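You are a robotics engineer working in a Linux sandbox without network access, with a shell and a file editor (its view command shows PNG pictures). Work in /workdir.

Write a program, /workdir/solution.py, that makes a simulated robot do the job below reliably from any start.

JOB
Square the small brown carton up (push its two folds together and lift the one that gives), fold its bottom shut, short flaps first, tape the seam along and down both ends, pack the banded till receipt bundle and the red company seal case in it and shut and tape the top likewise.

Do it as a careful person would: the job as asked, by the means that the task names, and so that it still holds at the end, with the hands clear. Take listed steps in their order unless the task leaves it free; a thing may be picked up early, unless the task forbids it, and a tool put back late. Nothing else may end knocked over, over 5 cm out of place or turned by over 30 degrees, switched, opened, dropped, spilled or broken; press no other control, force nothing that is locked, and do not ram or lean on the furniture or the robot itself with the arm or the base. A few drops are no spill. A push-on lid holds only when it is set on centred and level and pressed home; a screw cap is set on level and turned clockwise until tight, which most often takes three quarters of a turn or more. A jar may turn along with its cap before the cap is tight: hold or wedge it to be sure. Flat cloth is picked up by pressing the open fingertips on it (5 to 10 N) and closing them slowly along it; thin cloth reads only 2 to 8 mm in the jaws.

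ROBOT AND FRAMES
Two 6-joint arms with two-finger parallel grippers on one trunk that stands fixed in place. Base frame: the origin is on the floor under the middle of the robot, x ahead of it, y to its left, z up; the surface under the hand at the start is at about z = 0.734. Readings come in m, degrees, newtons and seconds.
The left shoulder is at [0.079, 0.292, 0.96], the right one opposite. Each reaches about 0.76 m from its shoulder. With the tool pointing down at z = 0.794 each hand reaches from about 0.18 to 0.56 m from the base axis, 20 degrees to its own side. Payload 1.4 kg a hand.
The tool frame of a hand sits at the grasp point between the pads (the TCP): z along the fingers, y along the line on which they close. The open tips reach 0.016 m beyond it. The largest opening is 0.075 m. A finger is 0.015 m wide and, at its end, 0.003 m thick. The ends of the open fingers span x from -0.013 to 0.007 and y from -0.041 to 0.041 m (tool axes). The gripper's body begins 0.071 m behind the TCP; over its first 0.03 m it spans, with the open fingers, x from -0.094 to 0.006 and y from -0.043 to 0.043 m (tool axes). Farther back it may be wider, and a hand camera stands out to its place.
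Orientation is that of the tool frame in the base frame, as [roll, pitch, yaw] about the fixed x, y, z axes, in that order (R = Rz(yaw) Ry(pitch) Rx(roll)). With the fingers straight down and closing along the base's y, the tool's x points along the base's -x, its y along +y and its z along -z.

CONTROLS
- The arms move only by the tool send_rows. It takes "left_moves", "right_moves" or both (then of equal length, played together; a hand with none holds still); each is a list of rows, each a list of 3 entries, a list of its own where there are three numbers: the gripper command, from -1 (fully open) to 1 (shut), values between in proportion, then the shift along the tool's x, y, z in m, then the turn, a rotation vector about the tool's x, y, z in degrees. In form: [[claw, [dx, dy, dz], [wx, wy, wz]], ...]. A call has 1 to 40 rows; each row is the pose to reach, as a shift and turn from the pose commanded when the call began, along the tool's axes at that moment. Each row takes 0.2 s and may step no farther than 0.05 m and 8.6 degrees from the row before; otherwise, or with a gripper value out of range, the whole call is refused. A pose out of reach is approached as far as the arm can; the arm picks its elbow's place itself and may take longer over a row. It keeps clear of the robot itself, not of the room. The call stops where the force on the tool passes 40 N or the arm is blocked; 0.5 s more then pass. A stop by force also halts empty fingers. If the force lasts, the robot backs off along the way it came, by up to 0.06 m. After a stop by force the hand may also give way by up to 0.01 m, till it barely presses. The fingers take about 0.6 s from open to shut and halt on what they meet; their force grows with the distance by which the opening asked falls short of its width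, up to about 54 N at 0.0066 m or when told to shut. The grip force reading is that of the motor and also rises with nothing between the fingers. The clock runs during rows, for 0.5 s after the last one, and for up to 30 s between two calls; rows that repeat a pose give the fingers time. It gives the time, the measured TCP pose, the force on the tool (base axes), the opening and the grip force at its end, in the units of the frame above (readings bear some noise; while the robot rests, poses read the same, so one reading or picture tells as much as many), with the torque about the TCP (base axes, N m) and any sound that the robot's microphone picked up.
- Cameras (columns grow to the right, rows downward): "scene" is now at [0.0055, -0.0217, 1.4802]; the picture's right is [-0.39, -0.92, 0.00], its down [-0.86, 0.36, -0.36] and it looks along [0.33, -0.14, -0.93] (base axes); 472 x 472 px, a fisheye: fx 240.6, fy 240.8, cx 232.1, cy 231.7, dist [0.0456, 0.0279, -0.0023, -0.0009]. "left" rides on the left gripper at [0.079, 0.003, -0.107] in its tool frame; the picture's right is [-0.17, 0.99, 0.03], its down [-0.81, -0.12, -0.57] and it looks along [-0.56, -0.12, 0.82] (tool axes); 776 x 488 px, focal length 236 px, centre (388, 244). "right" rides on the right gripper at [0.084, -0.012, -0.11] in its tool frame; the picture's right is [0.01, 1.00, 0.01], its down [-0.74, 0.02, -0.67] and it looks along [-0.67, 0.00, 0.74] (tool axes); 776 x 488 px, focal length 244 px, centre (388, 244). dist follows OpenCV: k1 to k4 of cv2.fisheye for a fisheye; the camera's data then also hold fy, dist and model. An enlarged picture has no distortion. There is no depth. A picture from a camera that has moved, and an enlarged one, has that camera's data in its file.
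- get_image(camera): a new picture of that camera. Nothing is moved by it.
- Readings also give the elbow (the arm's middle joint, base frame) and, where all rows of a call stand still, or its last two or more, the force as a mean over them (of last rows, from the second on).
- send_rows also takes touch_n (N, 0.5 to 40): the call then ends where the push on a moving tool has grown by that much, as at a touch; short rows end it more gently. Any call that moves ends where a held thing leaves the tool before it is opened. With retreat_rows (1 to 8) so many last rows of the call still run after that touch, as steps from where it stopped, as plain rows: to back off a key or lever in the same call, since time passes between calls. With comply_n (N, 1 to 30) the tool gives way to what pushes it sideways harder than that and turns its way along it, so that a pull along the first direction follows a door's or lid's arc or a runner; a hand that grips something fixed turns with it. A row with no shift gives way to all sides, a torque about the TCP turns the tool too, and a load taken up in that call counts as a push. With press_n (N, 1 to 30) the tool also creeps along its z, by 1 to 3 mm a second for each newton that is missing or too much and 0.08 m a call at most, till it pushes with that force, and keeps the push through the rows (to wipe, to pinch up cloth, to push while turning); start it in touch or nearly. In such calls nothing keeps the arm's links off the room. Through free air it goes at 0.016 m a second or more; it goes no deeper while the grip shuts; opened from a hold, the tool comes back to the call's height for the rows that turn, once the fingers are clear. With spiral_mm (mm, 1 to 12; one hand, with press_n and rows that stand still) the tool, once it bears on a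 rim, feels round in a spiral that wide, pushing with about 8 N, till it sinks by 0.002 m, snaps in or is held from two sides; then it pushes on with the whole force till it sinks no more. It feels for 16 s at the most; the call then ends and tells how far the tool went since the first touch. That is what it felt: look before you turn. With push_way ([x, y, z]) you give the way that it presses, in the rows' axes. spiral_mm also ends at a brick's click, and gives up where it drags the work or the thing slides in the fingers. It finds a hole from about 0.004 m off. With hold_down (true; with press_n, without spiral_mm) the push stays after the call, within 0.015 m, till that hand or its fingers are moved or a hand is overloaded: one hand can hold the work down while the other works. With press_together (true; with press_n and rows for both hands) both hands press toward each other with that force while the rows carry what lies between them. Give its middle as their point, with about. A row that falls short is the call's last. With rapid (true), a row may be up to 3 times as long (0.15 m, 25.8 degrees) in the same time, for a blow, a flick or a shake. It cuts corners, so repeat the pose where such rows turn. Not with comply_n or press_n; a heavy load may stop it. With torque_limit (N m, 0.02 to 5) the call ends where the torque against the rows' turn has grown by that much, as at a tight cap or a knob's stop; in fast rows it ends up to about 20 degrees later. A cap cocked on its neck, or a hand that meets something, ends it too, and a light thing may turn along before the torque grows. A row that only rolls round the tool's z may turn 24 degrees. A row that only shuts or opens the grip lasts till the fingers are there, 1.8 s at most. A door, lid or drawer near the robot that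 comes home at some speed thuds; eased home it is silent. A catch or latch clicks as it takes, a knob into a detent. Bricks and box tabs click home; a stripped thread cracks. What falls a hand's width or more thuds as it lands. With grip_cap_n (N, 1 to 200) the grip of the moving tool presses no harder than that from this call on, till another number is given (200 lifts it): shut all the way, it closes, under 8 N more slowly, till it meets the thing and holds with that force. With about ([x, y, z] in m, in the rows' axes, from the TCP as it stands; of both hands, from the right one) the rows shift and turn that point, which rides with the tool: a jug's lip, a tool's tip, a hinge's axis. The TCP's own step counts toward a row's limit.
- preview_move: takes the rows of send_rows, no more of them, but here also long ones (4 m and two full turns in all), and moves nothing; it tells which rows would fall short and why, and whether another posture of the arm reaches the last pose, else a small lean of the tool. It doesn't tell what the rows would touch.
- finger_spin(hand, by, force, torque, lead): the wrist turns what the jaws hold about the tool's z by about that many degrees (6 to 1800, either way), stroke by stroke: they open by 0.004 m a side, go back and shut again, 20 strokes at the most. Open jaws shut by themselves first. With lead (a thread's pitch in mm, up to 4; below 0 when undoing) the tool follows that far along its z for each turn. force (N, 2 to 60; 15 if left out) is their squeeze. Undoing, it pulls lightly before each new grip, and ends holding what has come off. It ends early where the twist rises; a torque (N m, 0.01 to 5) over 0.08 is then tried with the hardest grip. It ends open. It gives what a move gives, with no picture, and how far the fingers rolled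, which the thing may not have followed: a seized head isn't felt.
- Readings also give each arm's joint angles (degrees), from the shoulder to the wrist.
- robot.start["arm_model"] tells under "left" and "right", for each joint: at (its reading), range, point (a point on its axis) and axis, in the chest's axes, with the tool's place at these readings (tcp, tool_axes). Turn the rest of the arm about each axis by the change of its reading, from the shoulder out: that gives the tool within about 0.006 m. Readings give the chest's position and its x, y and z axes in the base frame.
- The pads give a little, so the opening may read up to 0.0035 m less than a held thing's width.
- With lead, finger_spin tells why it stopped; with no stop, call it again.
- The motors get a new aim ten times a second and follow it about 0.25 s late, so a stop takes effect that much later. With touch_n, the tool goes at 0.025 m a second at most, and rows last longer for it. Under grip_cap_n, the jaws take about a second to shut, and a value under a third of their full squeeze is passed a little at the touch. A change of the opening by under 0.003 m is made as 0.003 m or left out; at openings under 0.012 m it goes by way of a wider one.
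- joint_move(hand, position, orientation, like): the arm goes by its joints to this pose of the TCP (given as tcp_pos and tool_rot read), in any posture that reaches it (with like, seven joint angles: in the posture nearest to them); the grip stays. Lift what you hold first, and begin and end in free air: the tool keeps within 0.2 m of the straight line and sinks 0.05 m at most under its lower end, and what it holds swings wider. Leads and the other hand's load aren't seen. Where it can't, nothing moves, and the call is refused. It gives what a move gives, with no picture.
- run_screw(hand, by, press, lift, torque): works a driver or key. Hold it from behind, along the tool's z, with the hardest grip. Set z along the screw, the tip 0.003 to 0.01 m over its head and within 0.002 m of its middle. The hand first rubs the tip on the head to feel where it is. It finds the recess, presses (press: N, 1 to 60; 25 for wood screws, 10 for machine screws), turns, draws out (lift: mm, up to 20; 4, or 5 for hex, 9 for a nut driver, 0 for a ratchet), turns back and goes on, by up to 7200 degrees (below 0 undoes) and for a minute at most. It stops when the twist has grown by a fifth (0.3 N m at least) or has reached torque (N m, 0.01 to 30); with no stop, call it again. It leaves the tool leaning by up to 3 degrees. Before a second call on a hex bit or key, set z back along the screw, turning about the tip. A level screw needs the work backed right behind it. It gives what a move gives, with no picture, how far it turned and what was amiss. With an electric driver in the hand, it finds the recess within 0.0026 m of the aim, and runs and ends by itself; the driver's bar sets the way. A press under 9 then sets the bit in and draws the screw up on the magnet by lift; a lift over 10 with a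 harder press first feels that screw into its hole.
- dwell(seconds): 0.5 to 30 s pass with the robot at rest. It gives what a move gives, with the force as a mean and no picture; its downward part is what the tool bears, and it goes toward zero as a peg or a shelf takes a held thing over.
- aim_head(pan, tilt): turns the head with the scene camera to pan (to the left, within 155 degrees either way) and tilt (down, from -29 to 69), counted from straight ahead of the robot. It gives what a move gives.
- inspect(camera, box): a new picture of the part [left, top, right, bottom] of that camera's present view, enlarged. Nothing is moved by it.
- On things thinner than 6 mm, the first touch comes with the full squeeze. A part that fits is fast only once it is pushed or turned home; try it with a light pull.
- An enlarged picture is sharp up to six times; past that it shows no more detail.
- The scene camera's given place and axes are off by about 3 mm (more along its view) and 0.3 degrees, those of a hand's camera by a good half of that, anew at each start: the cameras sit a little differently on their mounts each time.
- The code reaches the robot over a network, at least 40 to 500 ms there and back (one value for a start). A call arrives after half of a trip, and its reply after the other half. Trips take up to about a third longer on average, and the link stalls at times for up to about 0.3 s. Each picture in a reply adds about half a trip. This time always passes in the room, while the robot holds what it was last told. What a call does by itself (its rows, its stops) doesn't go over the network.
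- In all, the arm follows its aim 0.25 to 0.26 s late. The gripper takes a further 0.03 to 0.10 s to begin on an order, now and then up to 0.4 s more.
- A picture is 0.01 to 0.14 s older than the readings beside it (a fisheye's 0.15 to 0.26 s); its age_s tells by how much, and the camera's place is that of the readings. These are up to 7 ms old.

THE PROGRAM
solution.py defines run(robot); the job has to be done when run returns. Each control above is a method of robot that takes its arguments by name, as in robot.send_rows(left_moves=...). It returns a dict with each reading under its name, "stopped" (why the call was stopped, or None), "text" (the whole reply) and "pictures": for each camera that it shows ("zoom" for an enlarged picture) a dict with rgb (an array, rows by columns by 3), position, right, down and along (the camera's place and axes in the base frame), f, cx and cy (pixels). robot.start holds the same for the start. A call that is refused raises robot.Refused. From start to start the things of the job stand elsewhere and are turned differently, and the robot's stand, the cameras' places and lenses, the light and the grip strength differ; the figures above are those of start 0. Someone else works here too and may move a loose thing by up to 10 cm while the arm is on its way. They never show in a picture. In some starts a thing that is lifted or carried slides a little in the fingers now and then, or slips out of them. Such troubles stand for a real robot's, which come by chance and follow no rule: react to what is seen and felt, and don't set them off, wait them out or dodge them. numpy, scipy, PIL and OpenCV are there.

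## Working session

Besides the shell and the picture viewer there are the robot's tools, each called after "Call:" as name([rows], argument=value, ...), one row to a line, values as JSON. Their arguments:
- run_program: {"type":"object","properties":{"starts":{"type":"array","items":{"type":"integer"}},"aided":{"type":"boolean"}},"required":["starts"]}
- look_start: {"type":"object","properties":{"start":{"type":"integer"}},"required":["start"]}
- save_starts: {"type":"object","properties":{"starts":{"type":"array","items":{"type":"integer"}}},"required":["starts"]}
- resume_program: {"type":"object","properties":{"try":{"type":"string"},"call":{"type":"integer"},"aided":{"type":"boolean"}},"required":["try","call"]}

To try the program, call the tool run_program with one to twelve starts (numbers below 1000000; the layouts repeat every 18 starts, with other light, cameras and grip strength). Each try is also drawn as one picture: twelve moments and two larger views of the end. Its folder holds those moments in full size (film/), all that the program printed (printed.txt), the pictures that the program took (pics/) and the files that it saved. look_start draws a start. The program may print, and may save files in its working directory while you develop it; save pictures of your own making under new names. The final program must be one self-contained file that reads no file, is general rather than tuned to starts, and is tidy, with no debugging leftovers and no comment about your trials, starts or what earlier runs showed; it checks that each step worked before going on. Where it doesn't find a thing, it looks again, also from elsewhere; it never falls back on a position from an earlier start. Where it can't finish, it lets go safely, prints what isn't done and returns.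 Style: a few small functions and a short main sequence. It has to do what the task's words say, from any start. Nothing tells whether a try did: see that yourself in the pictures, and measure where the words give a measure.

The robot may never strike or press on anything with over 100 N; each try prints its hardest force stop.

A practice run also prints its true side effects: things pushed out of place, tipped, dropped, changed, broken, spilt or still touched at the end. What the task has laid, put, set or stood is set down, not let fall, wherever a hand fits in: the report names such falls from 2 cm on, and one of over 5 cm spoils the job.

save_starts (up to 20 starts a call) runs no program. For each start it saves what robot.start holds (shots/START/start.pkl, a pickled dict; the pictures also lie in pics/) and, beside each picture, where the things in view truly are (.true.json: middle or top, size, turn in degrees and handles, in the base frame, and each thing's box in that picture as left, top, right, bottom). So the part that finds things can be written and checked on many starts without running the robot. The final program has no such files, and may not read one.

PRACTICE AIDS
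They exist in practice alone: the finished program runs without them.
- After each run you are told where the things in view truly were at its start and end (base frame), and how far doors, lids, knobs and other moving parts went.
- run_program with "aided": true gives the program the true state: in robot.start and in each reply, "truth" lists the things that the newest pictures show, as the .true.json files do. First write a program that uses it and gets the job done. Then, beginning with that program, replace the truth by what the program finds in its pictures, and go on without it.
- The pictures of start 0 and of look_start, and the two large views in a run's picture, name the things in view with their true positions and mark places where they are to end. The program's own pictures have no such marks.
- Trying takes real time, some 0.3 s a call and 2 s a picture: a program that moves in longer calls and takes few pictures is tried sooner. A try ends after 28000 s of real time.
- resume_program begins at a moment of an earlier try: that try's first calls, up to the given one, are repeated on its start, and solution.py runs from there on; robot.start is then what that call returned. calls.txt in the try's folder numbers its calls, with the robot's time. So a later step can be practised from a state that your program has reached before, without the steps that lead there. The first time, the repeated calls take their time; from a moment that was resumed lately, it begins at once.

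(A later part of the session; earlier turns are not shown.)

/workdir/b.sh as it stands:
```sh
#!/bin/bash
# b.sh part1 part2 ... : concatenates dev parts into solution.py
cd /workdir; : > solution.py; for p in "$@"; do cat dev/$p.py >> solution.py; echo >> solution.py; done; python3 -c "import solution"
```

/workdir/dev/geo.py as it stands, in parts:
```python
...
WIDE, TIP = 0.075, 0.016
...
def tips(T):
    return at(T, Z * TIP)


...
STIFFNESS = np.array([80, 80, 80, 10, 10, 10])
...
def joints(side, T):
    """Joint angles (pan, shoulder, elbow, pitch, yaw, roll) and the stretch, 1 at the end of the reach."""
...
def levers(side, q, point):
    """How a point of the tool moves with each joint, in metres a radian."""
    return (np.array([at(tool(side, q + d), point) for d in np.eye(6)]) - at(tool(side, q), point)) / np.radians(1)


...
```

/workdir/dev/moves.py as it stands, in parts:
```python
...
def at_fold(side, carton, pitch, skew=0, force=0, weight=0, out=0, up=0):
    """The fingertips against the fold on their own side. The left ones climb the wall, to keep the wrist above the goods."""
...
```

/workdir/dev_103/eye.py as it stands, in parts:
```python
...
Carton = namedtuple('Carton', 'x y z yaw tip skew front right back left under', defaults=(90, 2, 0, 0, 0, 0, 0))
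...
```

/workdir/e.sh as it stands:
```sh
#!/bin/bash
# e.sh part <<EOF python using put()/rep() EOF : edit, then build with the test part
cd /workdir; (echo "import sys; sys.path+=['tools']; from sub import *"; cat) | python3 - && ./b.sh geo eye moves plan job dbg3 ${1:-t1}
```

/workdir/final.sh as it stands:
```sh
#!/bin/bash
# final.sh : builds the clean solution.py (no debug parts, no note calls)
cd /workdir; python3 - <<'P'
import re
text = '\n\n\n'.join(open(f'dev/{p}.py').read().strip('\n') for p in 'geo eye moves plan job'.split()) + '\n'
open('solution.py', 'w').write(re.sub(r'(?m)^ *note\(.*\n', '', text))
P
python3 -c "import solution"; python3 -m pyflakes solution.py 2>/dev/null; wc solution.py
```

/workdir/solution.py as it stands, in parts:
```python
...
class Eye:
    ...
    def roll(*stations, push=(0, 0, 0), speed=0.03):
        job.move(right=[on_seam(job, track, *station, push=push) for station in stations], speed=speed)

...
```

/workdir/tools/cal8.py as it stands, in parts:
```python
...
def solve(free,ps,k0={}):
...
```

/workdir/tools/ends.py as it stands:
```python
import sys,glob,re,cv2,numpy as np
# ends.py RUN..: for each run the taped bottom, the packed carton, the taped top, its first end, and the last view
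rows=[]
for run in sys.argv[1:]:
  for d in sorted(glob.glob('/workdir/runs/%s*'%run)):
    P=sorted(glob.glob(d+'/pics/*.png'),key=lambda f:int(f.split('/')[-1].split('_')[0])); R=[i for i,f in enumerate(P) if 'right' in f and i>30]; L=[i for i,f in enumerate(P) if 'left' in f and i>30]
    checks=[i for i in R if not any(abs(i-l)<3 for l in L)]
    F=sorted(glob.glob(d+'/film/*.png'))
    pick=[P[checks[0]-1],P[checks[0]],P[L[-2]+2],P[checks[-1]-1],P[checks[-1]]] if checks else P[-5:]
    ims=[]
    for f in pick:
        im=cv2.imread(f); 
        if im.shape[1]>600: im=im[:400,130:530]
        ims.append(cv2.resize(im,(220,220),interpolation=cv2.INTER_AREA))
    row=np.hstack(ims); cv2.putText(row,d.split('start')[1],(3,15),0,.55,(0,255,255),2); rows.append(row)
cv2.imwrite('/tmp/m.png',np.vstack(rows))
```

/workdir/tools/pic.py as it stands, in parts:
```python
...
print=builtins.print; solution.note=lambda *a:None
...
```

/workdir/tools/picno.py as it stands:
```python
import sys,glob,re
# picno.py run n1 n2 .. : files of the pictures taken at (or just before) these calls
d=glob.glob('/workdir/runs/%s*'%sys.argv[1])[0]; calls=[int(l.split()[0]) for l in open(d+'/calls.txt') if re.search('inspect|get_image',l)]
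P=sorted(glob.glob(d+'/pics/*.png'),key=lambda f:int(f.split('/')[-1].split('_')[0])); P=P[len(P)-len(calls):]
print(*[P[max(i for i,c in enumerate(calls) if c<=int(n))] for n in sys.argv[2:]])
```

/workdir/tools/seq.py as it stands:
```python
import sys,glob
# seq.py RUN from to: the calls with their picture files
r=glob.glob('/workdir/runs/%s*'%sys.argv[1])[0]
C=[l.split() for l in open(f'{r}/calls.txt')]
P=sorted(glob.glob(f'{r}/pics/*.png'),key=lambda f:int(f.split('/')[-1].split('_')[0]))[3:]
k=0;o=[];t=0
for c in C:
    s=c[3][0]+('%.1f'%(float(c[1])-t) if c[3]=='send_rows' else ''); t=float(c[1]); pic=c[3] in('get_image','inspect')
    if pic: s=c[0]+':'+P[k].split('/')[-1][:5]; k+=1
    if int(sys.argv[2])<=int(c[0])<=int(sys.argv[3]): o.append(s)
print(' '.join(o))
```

Call:
resume_program(try="109_start202", call=205, aided=true)

```text
start 202: the program ran to its end; ended at 780 s after 111 calls; force stops 0; side effects: none; picture: runs/110_start202/film.png
truly, at the start (base frame, m): banded till receipt bundle middle [0.345, 0.079, 0.764], turned 97.0 degrees; small brown carton inside top [0.329, -0.182, 0.818], turned -82.0 degrees; red company seal case middle [0.454, 0.082, 0.757], turned -131.0 degrees; small brown carton front bottom flap middle [0.285, -0.188, 0.742], turned to 0.0 degrees (shut 90.0, open 0.0); small brown carton left bottom flap middle [0.285, -0.157, 0.748], turned to 0.0 degrees (shut 90.0, open 0.0); small brown carton back bottom flap middle [0.306, -0.336, 0.751], turned to 0.0 degrees (shut 90.0, open 0.0); small brown carton left wall middle [0.369, -0.146, 0.748], turned to 2.0 degrees (shut 90.0, open 0.0); small brown carton back wall middle [0.394, -0.324, 0.751], turned to 178.0 degrees (shut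 90.0, open 0.0); small brown carton front top flap middle [0.461, -0.163, 0.742], turned to 0.0 degrees (shut 90.0, open 0.0); small brown carton left top flap middle [0.453, -0.134, 0.748], turned to 0.0 degrees (shut 90.0, open 0.0); small brown carton back top flap middle [0.482, -0.311, 0.751], turned to 0.0 degrees (shut 90.0, open 0.0); outgoing goods tray middle [0.393, 0.135, 0.746], turned -87.0 degrees; carton leaflet middle [0.715, -0.232, 0.873], turned -86.0 degrees; red tape gun middle [0.458, -0.557, 0.769], turned -27.0 degrees
truly, at the end (base frame, m): small brown carton middle [0.359, -0.179, 0.866], turned -46.0 degrees; banded till receipt bundle middle [0.345, 0.079, 0.764], turned 97.0 degrees; small brown carton inside top [0.414, -0.126, 0.911], turned -46.0 degrees; red company seal case middle [0.454, 0.082, 0.757], turned -131.0 degrees; red tape gun middle [0.44, -0.648, 0.769], turned 20.0 degrees; small brown carton front bottom flap middle [0.387, -0.153, 0.917], turned to 90.3 degrees (shut 90.0, open 0.0)
truly, parts that move: small brown carton front bottom flap turns from 90 (shut) to 0 (open) degrees: 0 at the start, -3.6 to 90.4 on the way, 90.3 at the end; small brown carton left bottom flap turns from 90 (shut) to 0 (open) degrees: 0 at the start, -0.1 to 162.9 on the way, 94.3 at the end; small brown carton back bottom flap turns from 90 (shut) to 0 (open) degrees: 0 at the start, -13.3 to 90.5 on the way, 90.4 at the end; small brown carton left wall turns from 90 (shut) to 0 (open) degrees: 2 at the start, 2 to 135 on the way, 87.5 at the end; small brown carton back wall turns from 90 (shut) to 0 (open) degrees: 178 at the start, 45 to 178 on the way, 92.5 at the end; small brown carton front top flap turns from 90 (shut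) to 0 (open) degrees: 0 at the start, -0.4 to 3.9 on the way, 0.1 at the end; small brown carton left top flap turns from 90 (shut) to 0 (open) degrees: 0 at the start, -1.4 to 0.7 on the way, -1.3 at the end; small brown carton back top flap turns from 90 (shut) to 0 (open) degrees: 0 at the start, -0.5 to 6.4 on the way, 1.9 at the end
#316 OK
```

```bash
cd /workdir && grep -E "steer|lane|grip" runs/110*/log.txt | cut -c1-170
```

```text
   grip 9.1 -0.7 -1.7 0.52 true [-3.  4. 30.] droop -1.2
   grip -0.8 -1.0 1.4 1.00 true [-13. -14.  31.] droop 0.1
   steer 7 [94. -5. -0.]
   steer 14 [54.  2.  1.]
   steer 16 [23.  2.  2.]
   steer 17 [-5.  5.  3.]
   steer 16 [-45.   8.   5.]
   steer 9 [-96.   3.   7.]
  lane [0.2  0.28 0.35 0.51 0.52 0.5  0.55 0.56 0.57 0.57 0.59 0.58 0.6  0.63 0.61 0.6  0.65 0.68 0.67 0.69 0.69 0.68 0.68]
  lane [ 0.74  0.66 -0.05]
   grip 4.9 -0.3 -0.4 0.54 true [ 3.  3. 29.] droop 0.1
   grip -0.4 -0.8 1.4 1.00 true [ -9. -14.  30.] droop 1.0
   steer 7 [98. -1.  4.]
   steer 11 [58.  2.  5.]
   steer 13 [26.  3.  6.]
   steer 13 [-1.  4.  8.]
   steer 13 [-44.   7.   8.]
   steer 9 [-95.   4.   9.]
  lane [0.19 0.25 0.37 0.5  0.53 0.51 0.55 0.56 0.55 0.58 0.58 0.56 0.59 0.63 0.6  0.61 0.65 0.68 0.66 0.68 0.68 0.68 0.69]
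  lane [0.63 0.55 0.5 ]
```

```bash
cd /workdir; ./e.sh all <<'E'
rep('moves',"roll((0.145, -0.058, 92), (0.119, -0.058, 92), speed=0.06)","roll((0.145, -0.066, 92), (0.119, -0.066, 92), speed=0.06)","roll((0.119, -0.058, 92), (0.119, -0.016, 92)","roll((0.119, -0.066, 92), (0.119, -0.016, 92)")
E
./final.sh; grep -n "def tape(" -A50 solution.py | sed -n 1,52p | cut -c1-150 | sed -n 5,14p
```

```text
 1497  7948 65536 solution.py
947-
948-    def steer(across, *stations):
949-        """Pressing on the top bends the arm sideways, so the roller is led back after each stretch."""
950-        for along, slope in stations:
951-            roll((along, 0.01, slope, across), push=-5 * Z)
952-            across += np.clip(0.8 * (0.004 - job.roller(track)[1]), -0.01, 0.01)
953-        return across
954-
955-    track = placed(carton, (*at(ground(carton), Y * offset), carton.yaw))
956-    beside = middle(carton) @ hand([-0.072, 0.058, TOP], rot(Z, -50) @ X, 60)
```

Call:
run_program(starts=[206,207,208,209,210,211])

```text
start 206: the program ran to its end; ended at 1038 s after 474 calls; force stops 0; side effects: none; picture: runs/111_start206/film.png
truly, at the start (base frame, m): small brown carton middle [0.522, -0.103, 0.735], turned -100.0 degrees; banded till receipt bundle middle [0.523, 0.275, 0.758], turned 1.0 degrees; small brown carton inside top [0.478, -0.095, 0.811], turned -100.0 degrees; red company seal case middle [0.507, 0.179, 0.751], turned -95.0 degrees; small brown carton back bottom flap middle [0.407, -0.234, 0.744], turned to 0.0 degrees (shut 90.0, open 0.0); small brown carton right wall middle [0.489, -0.28, 0.737], turned to 2.0 degrees (shut 90.0, open 0.0); small brown carton back wall middle [0.495, -0.25, 0.744], turned to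 178.0 degrees (shut 90.0, open 0.0); red tape gun middle [0.561, -0.521, 0.762], turned -3.0 degrees; small brown carton back top flap middle [0.582, -0.266, 0.744], turned to 0.0 degrees (shut 90.0, open 0.0); outgoing goods tray middle [0.563, 0.235, 0.739], turned 178.0 degrees
truly, at the end (base frame, m): small brown carton middle [0.497, -0.088, 0.785], turned -46.0 degrees; red company seal case middle [0.44, -0.144, 0.796], turned -135.0 degrees
truly, parts that move: small brown carton back bottom flap turns from 90 (shut) to 0 (open) degrees: 0 at the start, -13.1 to 90.5 on the way, 90.1 at the end; small brown carton right wall turns from 90 (shut) to 0 (open) degrees: 2 at the start, 2 to 135 on the way, 87.4 at the end; small brown carton back wall turns from 90 (shut) to 0 (open) degrees: 178 at the start, 45 to 178 on the way, 92.6 at the end; small brown carton back top flap turns from 90 (shut) to 0 (open) degrees: 0 at the start, -0.2 to 90.4 on the way, 90.3 at the end; small brown carton front bottom flap turns from 90 (shut) to 0 (open) degrees: 0 at the start, -4 to 90.4 on the way, 90 at the end; small brown carton left bottom flap turns from 90 (shut) to 0 (open) degrees: 0 at the start, 0 to 162 on the way, 89.7 at the end; small brown carton right bottom flap turns from 90 (shut) to 0 (open) degrees: -0 at the start, -0 to 164.6 on the way, 89.7 at the end; small brown carton left wall turns from 90 (shut) to 0 (open) degrees: 2 at the start, 2 to 135 on the way, 87.4 at the end

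start 207: the program ran to its end; ended at 1162 s after 492 calls; force stops 0; side effects: none; picture: runs/111_start207/film.png
truly, at the start (base frame, m): small brown carton middle [0.395, -0.159, 0.726], turned -101.0 degrees; banded till receipt bundle middle [0.442, 0.266, 0.749], turned -109.0 degrees; small brown carton inside top [0.351, -0.151, 0.803], turned -101.0 degrees; red company seal case middle [0.349, 0.256, 0.741], turned -113.0 degrees; small brown carton left bottom flap middle [0.317, -0.114, 0.732], turned to 0.0 degrees (shut 90.0, open 0.0); small brown carton front bottom flap middle [0.307, -0.143, 0.726], turned to 0.0 degrees (shut 90.0, open 0.0); outgoing goods tray middle [0.407, 0.217, 0.73], turned 91.0 degrees; small brown carton left wall middle [0.4, -0.129, 0.732], turned to 2.0 degrees (shut 90.0, open 0.0); small brown carton back bottom flap middle [0.28, -0.29, 0.735], turned to 0.0 degrees (shut 90.0, open 0.0); small brown carton back wall middle [0.367, -0.306, 0.735], turned to 178.0 degrees (shut 90.0, open 0.0); small brown carton left top flap middle [0.484, -0.145, 0.732], turned to 0.0 degrees (shut 90.0, open 0.0); small brown carton front top flap middle [0.482, -0.175, 0.726], turned to 0.0 degrees (shut 90.0, open 0.0); small brown carton back top flap middle [0.455, -0.322, 0.735], turned to 0.0 degrees (shut 90.0, open 0.0)
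truly, at the end (base frame, m): small brown carton middle [0.494, -0.08, 0.776], turned -42.0 degrees; red company seal case middle [0.437, -0.142, 0.783], turned -132.0 degrees; red tape gun middle [0.445, -0.53, 0.753], turned 24.0 degrees
truly, parts that move: small brown carton left bottom flap turns from 90 (shut) to 0 (open) degrees: 0 at the start, 0 to 162.7 on the way, 89.9 at the end; small brown carton front bottom flap turns from 90 (shut) to 0 (open) degrees: 0 at the start, -3.7 to 90.5 on the way, 90 at the end; small brown carton left wall turns from 90 (shut) to 0 (open) degrees: 2 at the start, 2 to 134.3 on the way, 87.4 at the end; small brown carton back bottom flap turns from 90 (shut) to 0 (open) degrees: 0 at the start, -14.3 to 90.5 on the way, 90 at the end; small brown carton back wall turns from 90 (shut) to 0 (open) degrees: 178 at the start, 45.7 to 178 on the way, 92.6 at the end; small brown carton left top flap turns from 90 (shut) to 0 (open) degrees: 0 at the start, -1.4 to 163.2 on the way, 93.8 at the end; small brown carton front top flap turns from 90 (shut) to 0 (open) degrees: 0 at the start, -15.3 to 90.4 on the way, 90.4 at the end; small brown carton back top flap turns from 90 (shut) to 0 (open) degrees: 0 at the start, 0 to 90.4 on the way, 90.3 at the end

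start 208: the program ran to its end; ended at 1146 s after 473 calls; force stops 0; side effects: none; picture: runs/111_start208/film.png
truly, at the start (base frame, m): small brown carton middle [0.433, 0.038, 0.739], turned -107.0 degrees; banded till receipt bundle middle [0.55, 0.358, 0.762], turned 91.0 degrees; small brown carton inside top [0.39, 0.051, 0.816], turned -107.0 degrees; red company seal case middle [0.441, 0.351, 0.755], turned -59.0 degrees; red tape gun middle [0.423, -0.454, 0.766], turned -21.0 degrees; outgoing goods tray middle [0.503, 0.307, 0.743], turned 83.0 degrees; small brown carton right top flap middle [0.462, -0.159, 0.742], turned to -0.0 degrees (shut 90.0, open 0.0); small brown carton left bottom flap middle [0.36, 0.091, 0.746], turned to 0.0 degrees (shut 90.0, open 0.0); small brown carton right wall middle [0.381, -0.134, 0.742], turned to 2.0 degrees (shut 90.0, open 0.0); small brown carton back top flap middle [0.475, -0.131, 0.748], turned to 0.0 degrees (shut 90.0, open 0.0); small brown carton front bottom flap middle [0.347, 0.064, 0.739], turned to 0.0 degrees (shut 90.0, open 0.0); small brown carton back wall middle [0.39, -0.105, 0.748], turned to 178.0 degrees (shut 90.0, open 0.0); small brown carton right bottom flap middle [0.3, -0.11, 0.742], turned to -0.0 degrees (shut 90.0, open 0.0); small brown carton left wall middle [0.441, 0.067, 0.746], turned to 2.0 degrees (shut 90.0, open 0.0); small brown carton back bottom flap middle [0.304, -0.08, 0.748], turned to 0.0 degrees (shut 90.0, open 0.0); small brown carton left top flap middle [0.523, 0.043, 0.746], turned to 0.0 degrees (shut 90.0, open 0.0)
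truly, at the end (base frame, m): small brown carton middle [0.48, -0.087, 0.79], turned -45.0 degrees; red company seal case middle [0.424, -0.147, 0.797], turned -136.0 degrees; red tape gun middle [0.417, -0.448, 0.766], turned -21.0 degrees
truly, parts that move: small brown carton right top flap turns from 90 (shut) to 0 (open) degrees: -0 at the start, -0.3 to 164.9 on the way, 94.5 at the end; small brown carton left bottom flap turns from 90 (shut) to 0 (open) degrees: 0 at the start, 0 to 162.6 on the way, 91.3 at the end; small brown carton right wall turns from 90 (shut) to 0 (open) degrees: 2 at the start, 2 to 128.4 on the way, 87.4 at the end; small brown carton back top flap turns from 90 (shut) to 0 (open) degrees: 0 at the start, -0.4 to 90.4 on the way, 90.3 at the end; small brown carton front bottom flap turns from 90 (shut) to 0 (open) degrees: 0 at the start, -20.2 to 90.5 on the way, 90.1 at the end; small brown carton back wall turns from 90 (shut) to 0 (open) degrees: 178 at the start, 51.6 to 178 on the way, 92.6 at the end; small brown carton right bottom flap turns from 90 (shut) to 0 (open) degrees: -0 at the start, -0 to 162.5 on the way, 89.8 at the end; small brown carton left wall turns from 90 (shut) to 0 (open) degrees: 2 at the start, 2 to 128.4 on the way, 87.4 at the end

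start 209: the program ran to its end; ended at 1119 s after 480 calls; force stops 0; side effects: none; picture: runs/111_start209/film.png
truly, at the start (base frame, m): small brown carton middle [0.516, -0.062, 0.739], turned -95.0 degrees; banded till receipt bundle middle [0.648, 0.311, 0.762], turned 46.0 degrees; small brown carton inside top [0.471, -0.058, 0.815], turned -95.0 degrees; red company seal case middle [0.524, 0.325, 0.755], turned -95.0 degrees; small brown carton right bottom flap middle [0.417, -0.235, 0.741], turned to -0.0 degrees (shut 90.0, open 0.0); small brown carton back bottom flap middle [0.415, -0.204, 0.748], turned to 0.0 degrees (shut 90.0, open 0.0); small brown carton back wall middle [0.504, -0.211, 0.748], turned to 178.0 degrees (shut 90.0, open 0.0); red tape gun middle [0.595, -0.471, 0.766], turned 5.0 degrees
truly, at the end (base frame, m): small brown carton middle [0.485, -0.09, 0.789], turned -45.0 degrees; red company seal case middle [0.425, -0.149, 0.797], turned -135.0 degrees
truly, parts that move: small brown carton right bottom flap turns from 90 (shut) to 0 (open) degrees: -0 at the start, -0.2 to 163.9 on the way, 91 at the end; small brown carton back bottom flap turns from 90 (shut) to 0 (open) degrees: 0 at the start, -13.8 to 90.6 on the way, 90.1 at the end; small brown carton back wall turns from 90 (shut) to 0 (open) degrees: 178 at the start, 45 to 178 on the way, 92.6 at the end; small brown carton front bottom flap turns from 90 (shut) to 0 (open) degrees: 0 at the start, -3.1 to 90.4 on the way, 90.1 at the end; small brown carton left bottom flap turns from 90 (shut) to 0 (open) degrees: 0 at the start, 0 to 162.5 on the way, 90.2 at the end; small brown carton left wall turns from 90 (shut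) to 0 (open) degrees: 2 at the start, 2 to 135 on the way, 87.4 at the end; small brown carton front top flap turns from 90 (shut) to 0 (open) degrees: 0 at the start, -14.7 to 90.4 on the way, 90.4 at the end; small brown carton left top flap turns from 90 (shut) to 0 (open) degrees: 0 at the start, -1.4 to 162.4 on the way, 94.3 at the end

start 210: the program ran to its end; ended at 1070 s after 463 calls; force stops 0; side effects: none; picture: runs/111_start210/film.png
truly, at the start (base frame, m): small brown carton middle [0.396, 0.0, 0.738], turned -90.0 degrees; banded till receipt bundle middle [0.459, 0.316, 0.761], turned 58.0 degrees; small brown carton inside top [0.352, 0.0, 0.815], turned -90.0 degrees; red company seal case middle [0.366, 0.337, 0.755], turned 81.0 degrees; small brown carton left bottom flap middle [0.311, 0.03, 0.745], turned to 0.0 degrees (shut 90.0, open 0.0); small brown carton front bottom flap middle [0.308, 0.0, 0.738], turned to 0.0 degrees (shut 90.0, open 0.0); small brown carton back bottom flap middle [0.308, -0.15, 0.747], turned to 0.0 degrees (shut 90.0, open 0.0); small brown carton left wall middle [0.396, 0.03, 0.745], turned to 2.0 degrees (shut 90.0, open 0.0); small brown carton back wall middle [0.397, -0.15, 0.747], turned to 178.0 degrees (shut 90.0, open 0.0); outgoing goods tray middle [0.437, 0.282, 0.742], turned 103.0 degrees; small brown carton left top flap middle [0.481, 0.031, 0.745], turned to 0.0 degrees (shut 90.0, open 0.0); small brown carton front top flap middle [0.485, 0.0, 0.738], turned to 0.0 degrees (shut 90.0, open 0.0); small brown carton back top flap middle [0.486, -0.149, 0.747], turned to 0.0 degrees (shut 90.0, open 0.0)
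truly, at the end (base frame, m): small brown carton middle [0.488, -0.087, 0.789], turned -44.0 degrees; red company seal case middle [0.43, -0.148, 0.795], turned 46.0 degrees; red tape gun middle [0.378, -0.448, 0.765], turned 17.0 degrees; outgoing goods tray middle [0.437, 0.282, 0.742], turned 103.0 degrees
truly, parts that move: small brown carton left bottom flap turns from 90 (shut) to 0 (open) degrees: 0 at the start, 0 to 163.3 on the way, 90.3 at the end; small brown carton front bottom flap turns from 90 (shut) to 0 (open) degrees: 0 at the start, -4 to 90.4 on the way, 90 at the end; small brown carton back bottom flap turns from 90 (shut) to 0 (open) degrees: 0 at the start, -14.1 to 90.5 on the way, 90 at the end; small brown carton left wall turns from 90 (shut) to 0 (open) degrees: 2 at the start, 2 to 134.9 on the way, 87.4 at the end; small brown carton back wall turns from 90 (shut) to 0 (open) degrees: 178 at the start, 45.1 to 178 on the way, 92.6 at the end; small brown carton left top flap turns from 90 (shut) to 0 (open) degrees: 0 at the start, -1.4 to 163.3 on the way, 95 at the end; small brown carton front top flap turns from 90 (shut) to 0 (open) degrees: 0 at the start, -14.1 to 90.4 on the way, 90.4 at the end; small brown carton back top flap turns from 90 (shut) to 0 (open) degrees: 0 at the start, -0.2 to 90.4 on the way, 90.3 at the end

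start 211: the program ran to its end; ended at 1152 s after 464 calls; force stops 0; side effects: none; picture: runs/111_start211/film.png
truly, at the start (base frame, m): small brown carton middle [0.501, -0.122, 0.74], turned -102.0 degrees; banded till receipt bundle middle [0.462, 0.118, 0.762], turned 135.0 degrees; small brown carton inside top [0.458, -0.113, 0.817], turned -102.0 degrees; red company seal case middle [0.538, 0.187, 0.755], turned -95.0 degrees; small brown carton back bottom flap middle [0.382, -0.249, 0.749], turned to 0.0 degrees (shut 90.0, open 0.0); small brown carton right bottom flap middle [0.38, -0.28, 0.743], turned to -0.0 degrees (shut 90.0, open 0.0); small brown carton front bottom flap middle [0.415, -0.103, 0.74], turned to 0.0 degrees (shut 90.0, open 0.0); small brown carton left bottom flap middle [0.425, -0.074, 0.747], turned to 0.0 degrees (shut 90.0, open 0.0); small brown carton back wall middle [0.469, -0.269, 0.749], turned to 178.0 degrees (shut 90.0, open 0.0); small brown carton left wall middle [0.508, -0.093, 0.747], turned to 2.0 degrees (shut 90.0, open 0.0); small brown carton back top flap middle [0.556, -0.288, 0.749], turned to 0.0 degrees (shut 90.0, open 0.0); outgoing goods tray middle [0.482, 0.189, 0.744], turned -61.0 degrees; small brown carton front top flap middle [0.588, -0.141, 0.74], turned to 0.0 degrees (shut 90.0, open 0.0); small brown carton left top flap middle [0.591, -0.111, 0.747], turned to 0.0 degrees (shut 90.0, open 0.0)
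truly, at the end (base frame, m): small brown carton middle [0.484, -0.087, 0.791], turned -44.0 degrees; red company seal case middle [0.428, -0.144, 0.797], turned -135.0 degrees
truly, parts that move: small brown carton back bottom flap turns from 90 (shut) to 0 (open) degrees: 0 at the start, -12.3 to 90.5 on the way, 90.1 at the end; small brown carton right bottom flap turns from 90 (shut) to 0 (open) degrees: -0 at the start, -0 to 164 on the way, 89.7 at the end; small brown carton front bottom flap turns from 90 (shut) to 0 (open) degrees: 0 at the start, -4.4 to 90.4 on the way, 90 at the end; small brown carton left bottom flap turns from 90 (shut) to 0 (open) degrees: 0 at the start, 0 to 162.7 on the way, 90.7 at the end; small brown carton back wall turns from 90 (shut) to 0 (open) degrees: 178 at the start, 45.4 to 178 on the way, 92.6 at the end; small brown carton left wall turns from 90 (shut) to 0 (open) degrees: 2 at the start, 2 to 134.6 on the way, 87.4 at the end; small brown carton back top flap turns from 90 (shut) to 0 (open) degrees: 0 at the start, -1.4 to 90.4 on the way, 90.4 at the end; small brown carton front top flap turns from 90 (shut) to 0 (open) degrees: 0 at the start, -13.2 to 90.4 on the way, 90.4 at the end
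```

```bash
cd /workdir && cp -r dev dev_111 && cp solution.py dev_111/solution_111.py; python3 tools/ends.py 111
```

```text
(no output)
```

View /tmp/m.png

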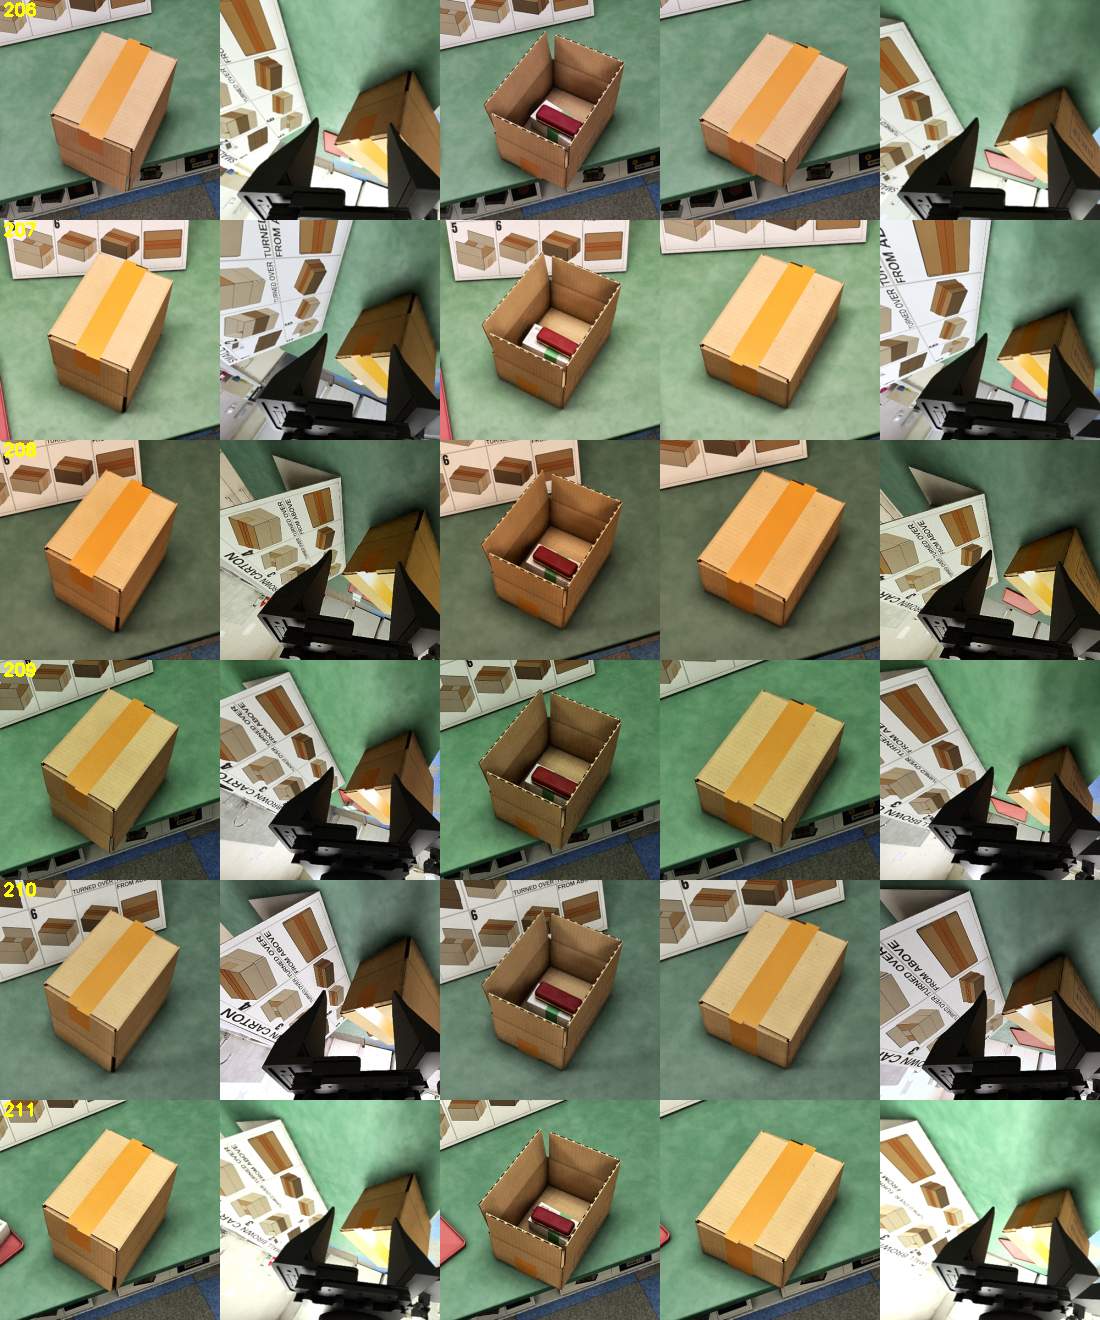

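Call:
run_program(starts=[212,213,214,215,216,217])

```text
start 212: the program ran to its end; ended at 1056 s after 461 calls; force stops 0; side effects: none; picture: runs/112_start212/film.png
truly, at the start (base frame, m): small brown carton middle [0.408, -0.127, 0.738], turned -98.0 degrees; banded till receipt bundle middle [0.442, 0.266, 0.762], turned -10.0 degrees; small brown carton inside top [0.364, -0.121, 0.815], turned -98.0 degrees; red company seal case middle [0.451, 0.162, 0.753], turned 87.0 degrees; small brown carton back bottom flap middle [0.299, -0.263, 0.747], turned to 0.0 degrees (shut 90.0, open 0.0); small brown carton back wall middle [0.386, -0.276, 0.747], turned to 178.0 degrees (shut 90.0, open 0.0); small brown carton front bottom flap middle [0.32, -0.114, 0.738], turned to 0.0 degrees (shut 90.0, open 0.0); small brown carton left bottom flap middle [0.328, -0.085, 0.744], turned to 0.0 degrees (shut 90.0, open 0.0); small brown carton left wall middle [0.412, -0.098, 0.744], turned to 2.0 degrees (shut 90.0, open 0.0); small brown carton back top flap middle [0.474, -0.288, 0.747], turned to 0.0 degrees (shut 90.0, open 0.0); small brown carton front top flap middle [0.496, -0.14, 0.738], turned to 0.0 degrees (shut 90.0, open 0.0); small brown carton left top flap middle [0.497, -0.11, 0.744], turned to 0.0 degrees (shut 90.0, open 0.0); carton leaflet middle [0.702, -0.152, 0.869], turned -80.0 degrees; outgoing goods tray middle [0.489, 0.218, 0.742], turned -172.0 degrees; red tape gun middle [0.533, -0.516, 0.765], turned -6.0 degrees
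truly, at the end (base frame, m): small brown carton middle [0.479, -0.092, 0.789], turned -46.0 degrees; red company seal case middle [0.419, -0.152, 0.797], turned 45.0 degrees
truly, parts that move: small brown carton back bottom flap turns from 90 (shut) to 0 (open) degrees: 0 at the start, -12.4 to 90.5 on the way, 90.1 at the end; small brown carton back wall turns from 90 (shut) to 0 (open) degrees: 178 at the start, 45 to 178 on the way, 92.4 at the end; small brown carton front bottom flap turns from 90 (shut) to 0 (open) degrees: 0 at the start, -6.6 to 90.4 on the way, 90.1 at the end; small brown carton left bottom flap turns from 90 (shut) to 0 (open) degrees: 0 at the start, 0 to 164.5 on the way, 89.9 at the end; small brown carton left wall turns from 90 (shut) to 0 (open) degrees: 2 at the start, 2 to 135 on the way, 87.6 at the end; small brown carton back top flap turns from 90 (shut) to 0 (open) degrees: 0 at the start, -0.2 to 90.4 on the way, 90.3 at the end; small brown carton front top flap turns from 90 (shut) to 0 (open) degrees: 0 at the start, -13.5 to 90.5 on the way, 90.4 at the end; small brown carton left top flap turns from 90 (shut) to 0 (open) degrees: 0 at the start, -1.4 to 163.6 on the way, 94.9 at the end

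start 213: the program ran to its end; ended at 1105 s after 496 calls; force stops 0; side effects: none; picture: runs/112_start213/film.png
truly, at the start (base frame, m): small brown carton middle [0.493, -0.146, 0.732], turned -100.0 degrees; banded till receipt bundle middle [0.547, 0.153, 0.754], turned -25.0 degrees; small brown carton inside top [0.449, -0.138, 0.808], turned -100.0 degrees; red company seal case middle [0.527, 0.079, 0.747], turned 132.0 degrees; small brown carton back bottom flap middle [0.378, -0.278, 0.741], turned to 0.0 degrees (shut 90.0, open 0.0); small brown carton right wall middle [0.46, -0.324, 0.734], turned to 2.0 degrees (shut 90.0, open 0.0); small brown carton back wall middle [0.466, -0.294, 0.741], turned to 178.0 degrees (shut 90.0, open 0.0); red tape gun middle [0.533, -0.576, 0.759], turned 13.0 degrees
truly, at the end (base frame, m): small brown carton middle [0.493, -0.089, 0.782], turned -45.0 degrees; red company seal case middle [0.437, -0.149, 0.788], turned -136.0 degrees
truly, parts that move: small brown carton back bottom flap turns from 90 (shut) to 0 (open) degrees: 0 at the start, -13.8 to 90.4 on the way, 90.1 at the end; small brown carton right wall turns from 90 (shut) to 0 (open) degrees: 2 at the start, 2 to 134.7 on the way, 87.4 at the end; small brown carton back wall turns from 90 (shut) to 0 (open) degrees: 178 at the start, 45.3 to 178 on the way, 92.6 at the end; small brown carton left bottom flap turns from 90 (shut) to 0 (open) degrees: 0 at the start, 0 to 163.5 on the way, 89.9 at the end; small brown carton front bottom flap turns from 90 (shut) to 0 (open) degrees: 0 at the start, -6.6 to 90.4 on the way, 90.1 at the end; small brown carton left wall turns from 90 (shut) to 0 (open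) degrees: 2 at the start, 2 to 134.7 on the way, 87.4 at the end; small brown carton left top flap turns from 90 (shut) to 0 (open) degrees: 0 at the start, -1.4 to 162.7 on the way, 94.2 at the end; small brown carton front top flap turns from 90 (shut) to 0 (open) degrees: 0 at the start, -15 to 90.4 on the way, 90.4 at the end

start 214: the program ran to its end; ended at 1082 s after 464 calls; force stops 0; side effects: none; picture: runs/112_start214/film.png
truly, at the start (base frame, m): small brown carton middle [0.387, -0.13, 0.74], turned -79.0 degrees; banded till receipt bundle middle [0.37, 0.154, 0.764], turned -89.0 degrees; small brown carton inside top [0.343, -0.139, 0.817], turned -79.0 degrees; red company seal case middle [0.463, 0.125, 0.755], turned 166.0 degrees; small brown carton left bottom flap middle [0.298, -0.118, 0.746], turned to 0.0 degrees (shut 90.0, open 0.0); small brown carton front bottom flap middle [0.3, -0.148, 0.74], turned to 0.0 degrees (shut 90.0, open 0.0); small brown carton left wall middle [0.381, -0.101, 0.746], turned to 2.0 degrees (shut 90.0, open 0.0); small brown carton back bottom flap middle [0.33, -0.295, 0.749], turned to 0.0 degrees (shut 90.0, open 0.0); small brown carton back wall middle [0.417, -0.277, 0.749], turned to 178.0 degrees (shut 90.0, open 0.0); small brown carton left top flap middle [0.464, -0.084, 0.746], turned to 0.0 degrees (shut 90.0, open 0.0); small brown carton front top flap middle [0.474, -0.113, 0.74], turned to 0.0 degrees (shut 90.0, open 0.0); small brown carton back top flap middle [0.504, -0.26, 0.749], turned to 0.0 degrees (shut 90.0, open 0.0); outgoing goods tray middle [0.406, 0.19, 0.744], turned -84.0 degrees; carton leaflet middle [0.686, -0.171, 0.871], turned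 -96.0 degrees
truly, at the end (base frame, m): small brown carton middle [0.489, -0.091, 0.791], turned -43.0 degrees; red company seal case middle [0.432, -0.152, 0.8], turned -132.0 degrees; red tape gun middle [0.436, -0.577, 0.767], turned -45.0 degrees
truly, parts that move: small brown carton left bottom flap turns from 90 (shut) to 0 (open) degrees: 0 at the start, 0 to 162.9 on the way, 90.2 at the end; small brown carton front bottom flap turns from 90 (shut) to 0 (open) degrees: 0 at the start, -5.9 to 90.4 on the way, 90.1 at the end; small brown carton left wall turns from 90 (shut) to 0 (open) degrees: 2 at the start, 2 to 129.3 on the way, 87.4 at the end; small brown carton back bottom flap turns from 90 (shut) to 0 (open) degrees: 0 at the start, -13.6 to 90.5 on the way, 90.1 at the end; small brown carton back wall turns from 90 (shut) to 0 (open) degrees: 178 at the start, 50.7 to 178 on the way, 92.6 at the end; small brown carton left top flap turns from 90 (shut) to 0 (open) degrees: 0 at the start, -1.4 to 162.9 on the way, 93.8 at the end; small brown carton front top flap turns from 90 (shut) to 0 (open) degrees: 0 at the start, -14.8 to 90.4 on the way, 90.4 at the end; small brown carton back top flap turns from 90 (shut) to 0 (open) degrees: 0 at the start, -0.3 to 90.4 on the way, 90.3 at the end

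start 215: the program ran to its end; ended at 1294 s after 540 calls; force stops 0; side effects: none; picture: runs/112_start215/film.png
truly, at the start (base frame, m): small brown carton middle [0.518, -0.227, 0.735], turned -129.0 degrees; banded till receipt bundle middle [0.57, 0.044, 0.758], turned 22.0 degrees; small brown carton inside top [0.483, -0.199, 0.812], turned -129.0 degrees; red company seal case middle [0.563, 0.125, 0.751], turned -142.0 degrees; red tape gun middle [0.504, -0.649, 0.763], turned -40.0 degrees; small brown carton right wall middle [0.404, -0.367, 0.738], turned to 2.0 degrees (shut 90.0, open 0.0); small brown carton right bottom flap middle [0.338, -0.313, 0.738], turned to -0.0 degrees (shut 90.0, open 0.0); small brown carton back wall middle [0.423, -0.343, 0.745], turned to 178.0 degrees (shut 90.0, open 0.0); small brown carton back top flap middle [0.492, -0.399, 0.745], turned to 0.0 degrees (shut 90.0, open 0.0); small brown carton back bottom flap middle [0.354, -0.287, 0.745], turned to 0.0 degrees (shut 90.0, open 0.0)
truly, at the end (base frame, m): small brown carton middle [0.465, -0.085, 0.786], turned -41.0 degrees; red company seal case middle [0.416, -0.148, 0.791], turned -132.0 degrees
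truly, parts that move: small brown carton right wall turns from 90 (shut) to 0 (open) degrees: 2 at the start, 2 to 134.7 on the way, 87.4 at the end; small brown carton right bottom flap turns from 90 (shut) to 0 (open) degrees: -0 at the start, -0 to 163.4 on the way, 90.6 at the end; small brown carton back wall turns from 90 (shut) to 0 (open) degrees: 178 at the start, 45.3 to 178 on the way, 92.6 at the end; small brown carton back top flap turns from 90 (shut) to 0 (open) degrees: 0 at the start, -1 to 90.4 on the way, 90.3 at the end; small brown carton back bottom flap turns from 90 (shut) to 0 (open) degrees: 0 at the start, -14.7 to 90.5 on the way, 90.1 at the end; small brown carton front bottom flap turns from 90 (shut) to 0 (open) degrees: 0 at the start, -4.6 to 90.2 on the way, 90 at the end; small brown carton left bottom flap turns from 90 (shut) to 0 (open) degrees: 0 at the start, 0 to 162.9 on the way, 91 at the end; small brown carton left wall turns from 90 (shut) to 0 (open) degrees: 2 at the start, 2 to 134.7 on the way, 87.4 at the end
carry_gun: stopped in row 5 (right hand): the held thing left the tool; the commanded pose is now the measured one
pack: stopped in row 10 (left hand): the held thing left the tool; the commanded pose is now the measured one

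start 216: the program ran to its end; ended at 1081 s after 483 calls; force stops 1, the hardest at 40 N; side effects: none; picture: runs/112_start216/film.png
truly, at the start (base frame, m): small brown carton middle [0.494, -0.112, 0.736], turned -79.0 degrees; banded till receipt bundle middle [0.491, 0.178, 0.761], turned 153.0 degrees; small brown carton inside top [0.45, -0.12, 0.813], turned -79.0 degrees; red company seal case middle [0.581, 0.116, 0.753], turned -116.0 degrees; red tape gun middle [0.486, -0.45, 0.763], turned 31.0 degrees; small brown carton right bottom flap middle [0.443, -0.304, 0.739], turned to -0.0 degrees (shut 90.0, open 0.0); small brown carton back bottom flap middle [0.434, -0.276, 0.745], turned to 0.0 degrees (shut 90.0, open 0.0); small brown carton back wall middle [0.521, -0.259, 0.745], turned to 178.0 degrees (shut 90.0, open 0.0); outgoing goods tray middle [0.558, 0.192, 0.741], turned -117.0 degrees
truly, at the end (base frame, m): small brown carton middle [0.487, -0.086, 0.787], turned -45.0 degrees; red company seal case middle [0.432, -0.146, 0.797], turned -135.0 degrees
truly, parts that move: small brown carton right bottom flap turns from 90 (shut) to 0 (open) degrees: -0 at the start, -0 to 163.7 on the way, 89.9 at the end; small brown carton back bottom flap turns from 90 (shut) to 0 (open) degrees: 0 at the start, -12.1 to 90.5 on the way, 90.1 at the end; small brown carton back wall turns from 90 (shut) to 0 (open) degrees: 178 at the start, 45.3 to 178 on the way, 92.6 at the end; small brown carton left bottom flap turns from 90 (shut) to 0 (open) degrees: 0 at the start, 0 to 162.5 on the way, 90.4 at the end; small brown carton front bottom flap turns from 90 (shut) to 0 (open) degrees: 0 at the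 start, -6.5 to 90.4 on the way, 90.1 at the end; small brown carton left wall turns from 90 (shut) to 0 (open) degrees: 2 at the start, 2 to 134.7 on the way, 87.4 at the end; small brown carton left top flap turns from 90 (shut) to 0 (open) degrees: 0 at the start, -1.4 to 163.6 on the way, 94.9 at the end; small brown carton front top flap turns from 90 (shut) to 0 (open) degrees: 0 at the start, -14.9 to 90.4 on the way, 90.4 at the end
square: stopped in row 6 (right hand): the force on the tool passed its limit at 40 N (the readings are from after the stop); the commanded pose is now the measured one

start 217: the program ran to its end; ended at 1186 s after 506 calls; force stops 0; side effects: none; picture: runs/112_start217/film.png
truly, at the start (base frame, m): small brown carton middle [0.546, -0.217, 0.728], turned -94.0 degrees; banded till receipt bundle middle [0.623, 0.161, 0.751], turned 99.0 degrees; small brown carton inside top [0.502, -0.214, 0.805], turned -94.0 degrees; red company seal case middle [0.522, 0.099, 0.745], turned -166.0 degrees; small brown carton back bottom flap middle [0.448, -0.36, 0.737], turned to 0.0 degrees (shut 90.0, open 0.0); small brown carton back wall middle [0.536, -0.366, 0.737], turned to 178.0 degrees (shut 90.0, open 0.0); small brown carton front bottom flap middle [0.458, -0.211, 0.728], turned to 0.0 degrees (shut 90.0, open 0.0)
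truly, at the end (base frame, m): small brown carton middle [0.491, -0.083, 0.779], turned -43.0 degrees; red company seal case middle [0.434, -0.144, 0.786], turned -133.0 degrees
truly, parts that move: small brown carton back bottom flap turns from 90 (shut) to 0 (open) degrees: 0 at the start, -14.1 to 90.4 on the way, 90.1 at the end; small brown carton back wall turns from 90 (shut) to 0 (open) degrees: 178 at the start, 50.4 to 178 on the way, 92.6 at the end; small brown carton front bottom flap turns from 90 (shut) to 0 (open) degrees: 0 at the start, -6.3 to 90.3 on the way, 90 at the end; small brown carton left bottom flap turns from 90 (shut) to 0 (open) degrees: 0 at the start, 0 to 147.7 on the way, 89.7 at the end; small brown carton left wall turns from 90 (shut) to 0 (open) degrees: 2 at the start, 2 to 129.6 on the way, 87.4 at the end; small brown carton left top flap turns from 90 (shut) to 0 (open) degrees: 0 at the start, -1.4 to 163.1 on the way, 94.3 at the end; small brown carton front top flap turns from 90 (shut) to 0 (open) degrees: 0 at the start, -15.2 to 90.4 on the way, 90.4 at the end; small brown carton right bottom flap turns from 90 (shut) to 0 (open) degrees: -0 at the start, -0 to 163.7 on the way, 89.9 at the end
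```

```bash
cd /workdir; python3 tools/ends.py 112
```

```text
(no output)
```

View /tmp/m.png

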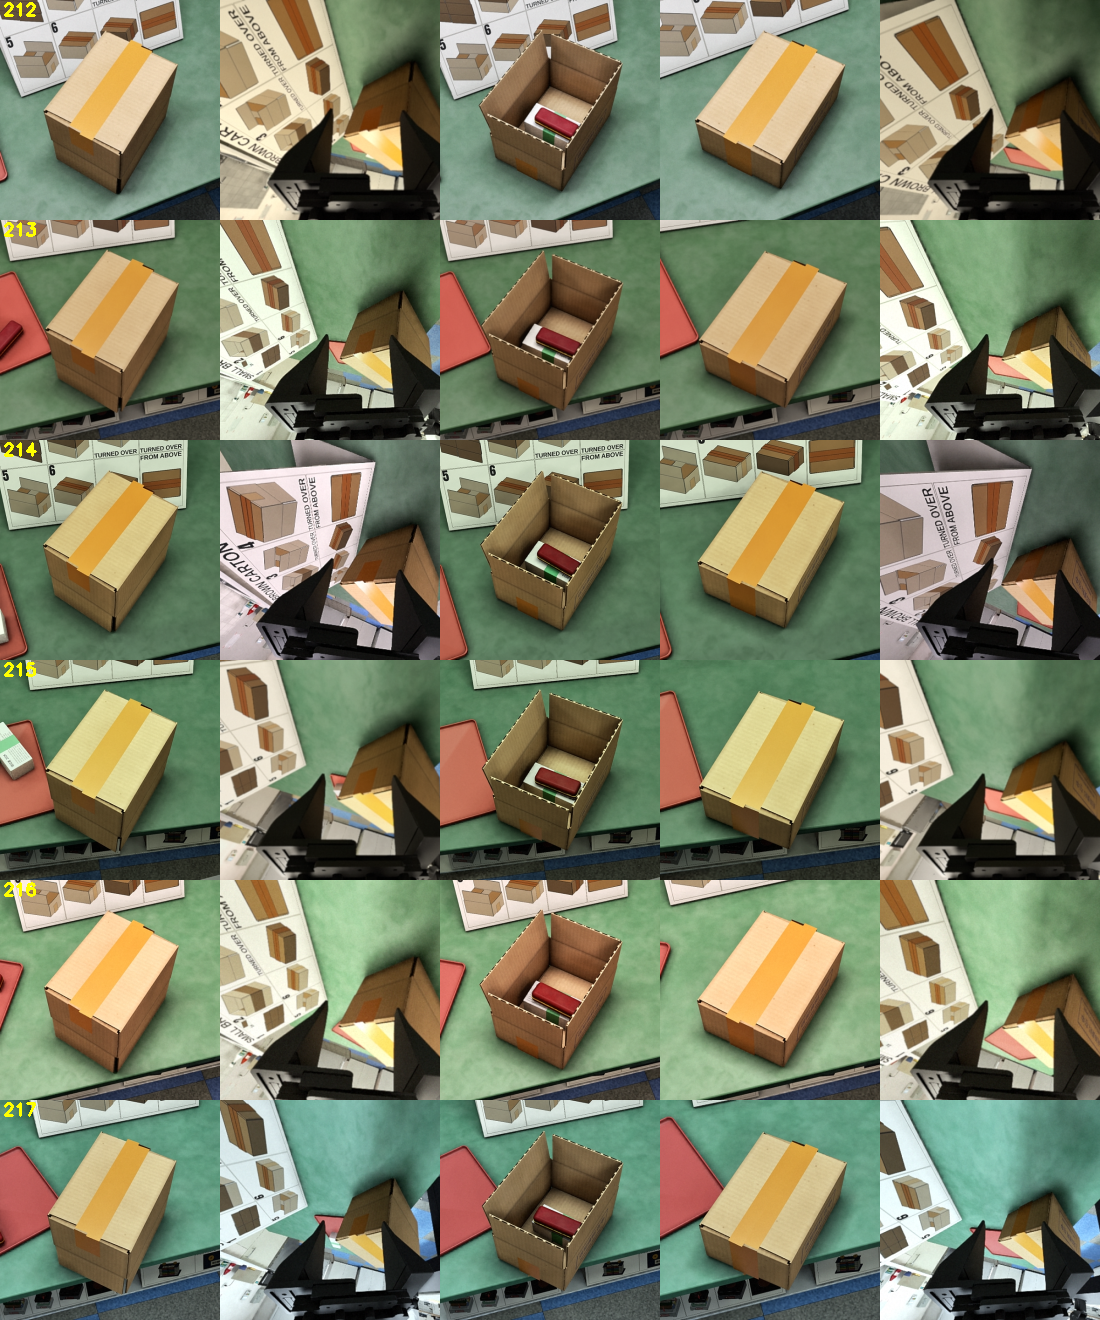

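```bash
cd /workdir; python3 tools/seq.py 112_start216 80 112; python3 tools/seq.py 112_start217 295 365 | tr ' ' '\n' | grep : | tr '\n' ' '; cat > /tmp/k.py <<'E'
from pic import *
c=Carton(.447,-.132,.722,-94)
for pitch in (0,5,10):
    A=at_fold('right',c,pitch,0,0,0,.012); q,st=joints('right',A); L=levers('right',q,Z*TIP); C=L.T@np.diag(1/STIFFNESS)@L; w,v=np.linalg.eigh(C)
    B=at_fold('right',c,pitch,0,13,4.5,-.008); A2=at_fold('right',c,pitch,0,0,2,.012)
    print(q.round(),round(st,2),'N/mm',1e-3/w,v[:,0],'cmd',(tips(A2)-tips(A))*1e3,(tips(B)-tips(A))*1e3,'stuck force',np.linalg.solve(C,tips(B)-tips(A)))
E
PYTHONPATH=$PYTHONPATH:/workdir/tools python3 /tmp/k.py
```

```text
s1.6 s4.7 82:103_z 83:104_z s4.9 85:106_z s6.3 s4.6 88:110_z s5.4 90:113_z s5.4 s5.2 93:117_z s5.9 95:119_z s1.7 s1.5 s1.6 j j s1.4 j s1.6 s3.0 j s1.6 s3.1 s4.7 109:135_z s5.7 111:138_z s1.8
295:339_l 300:344_z 307:352_z 308:353_z 310:355_s 311:356_z 313:358_s 315:360_z 317:362_z 320:365_l 329:374_s 330:375_z 331:376_z 333:378_z 335:380_l 340:385_z 345:390_z 346:391_z 348:394_z 355:401_z 357:403_z 364:410_z 365:411_z [-22.  65.  75.  58.  44. -25.] 0.86 N/mm [0.461 0.185 0.158] [ 0.225  0.697 -0.681] cmd [-0.546 -3.385 -7.836] [-7.642 61.583  5.112] stuck force [ 1.791 18.1   -6.402]
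[-23.  61.  84.  48.  46. -22.] 0.82 N/mm [0.515 0.187 0.153] [ 0.31   0.664 -0.681] cmd [-1.24  -3.252 -7.478] [-12.942  61.856   5.533] stuck force [ 2.204 18.096 -6.502]
[-24.  57.  92.  38.  47. -18.] 0.78 N/mm [0.582 0.19  0.147] [ 0.382  0.631 -0.675] cmd [-1.916 -3.048 -7.218] [-18.132  62.571   5.415] stuck force [ 2.606 18.078 -6.556]
```

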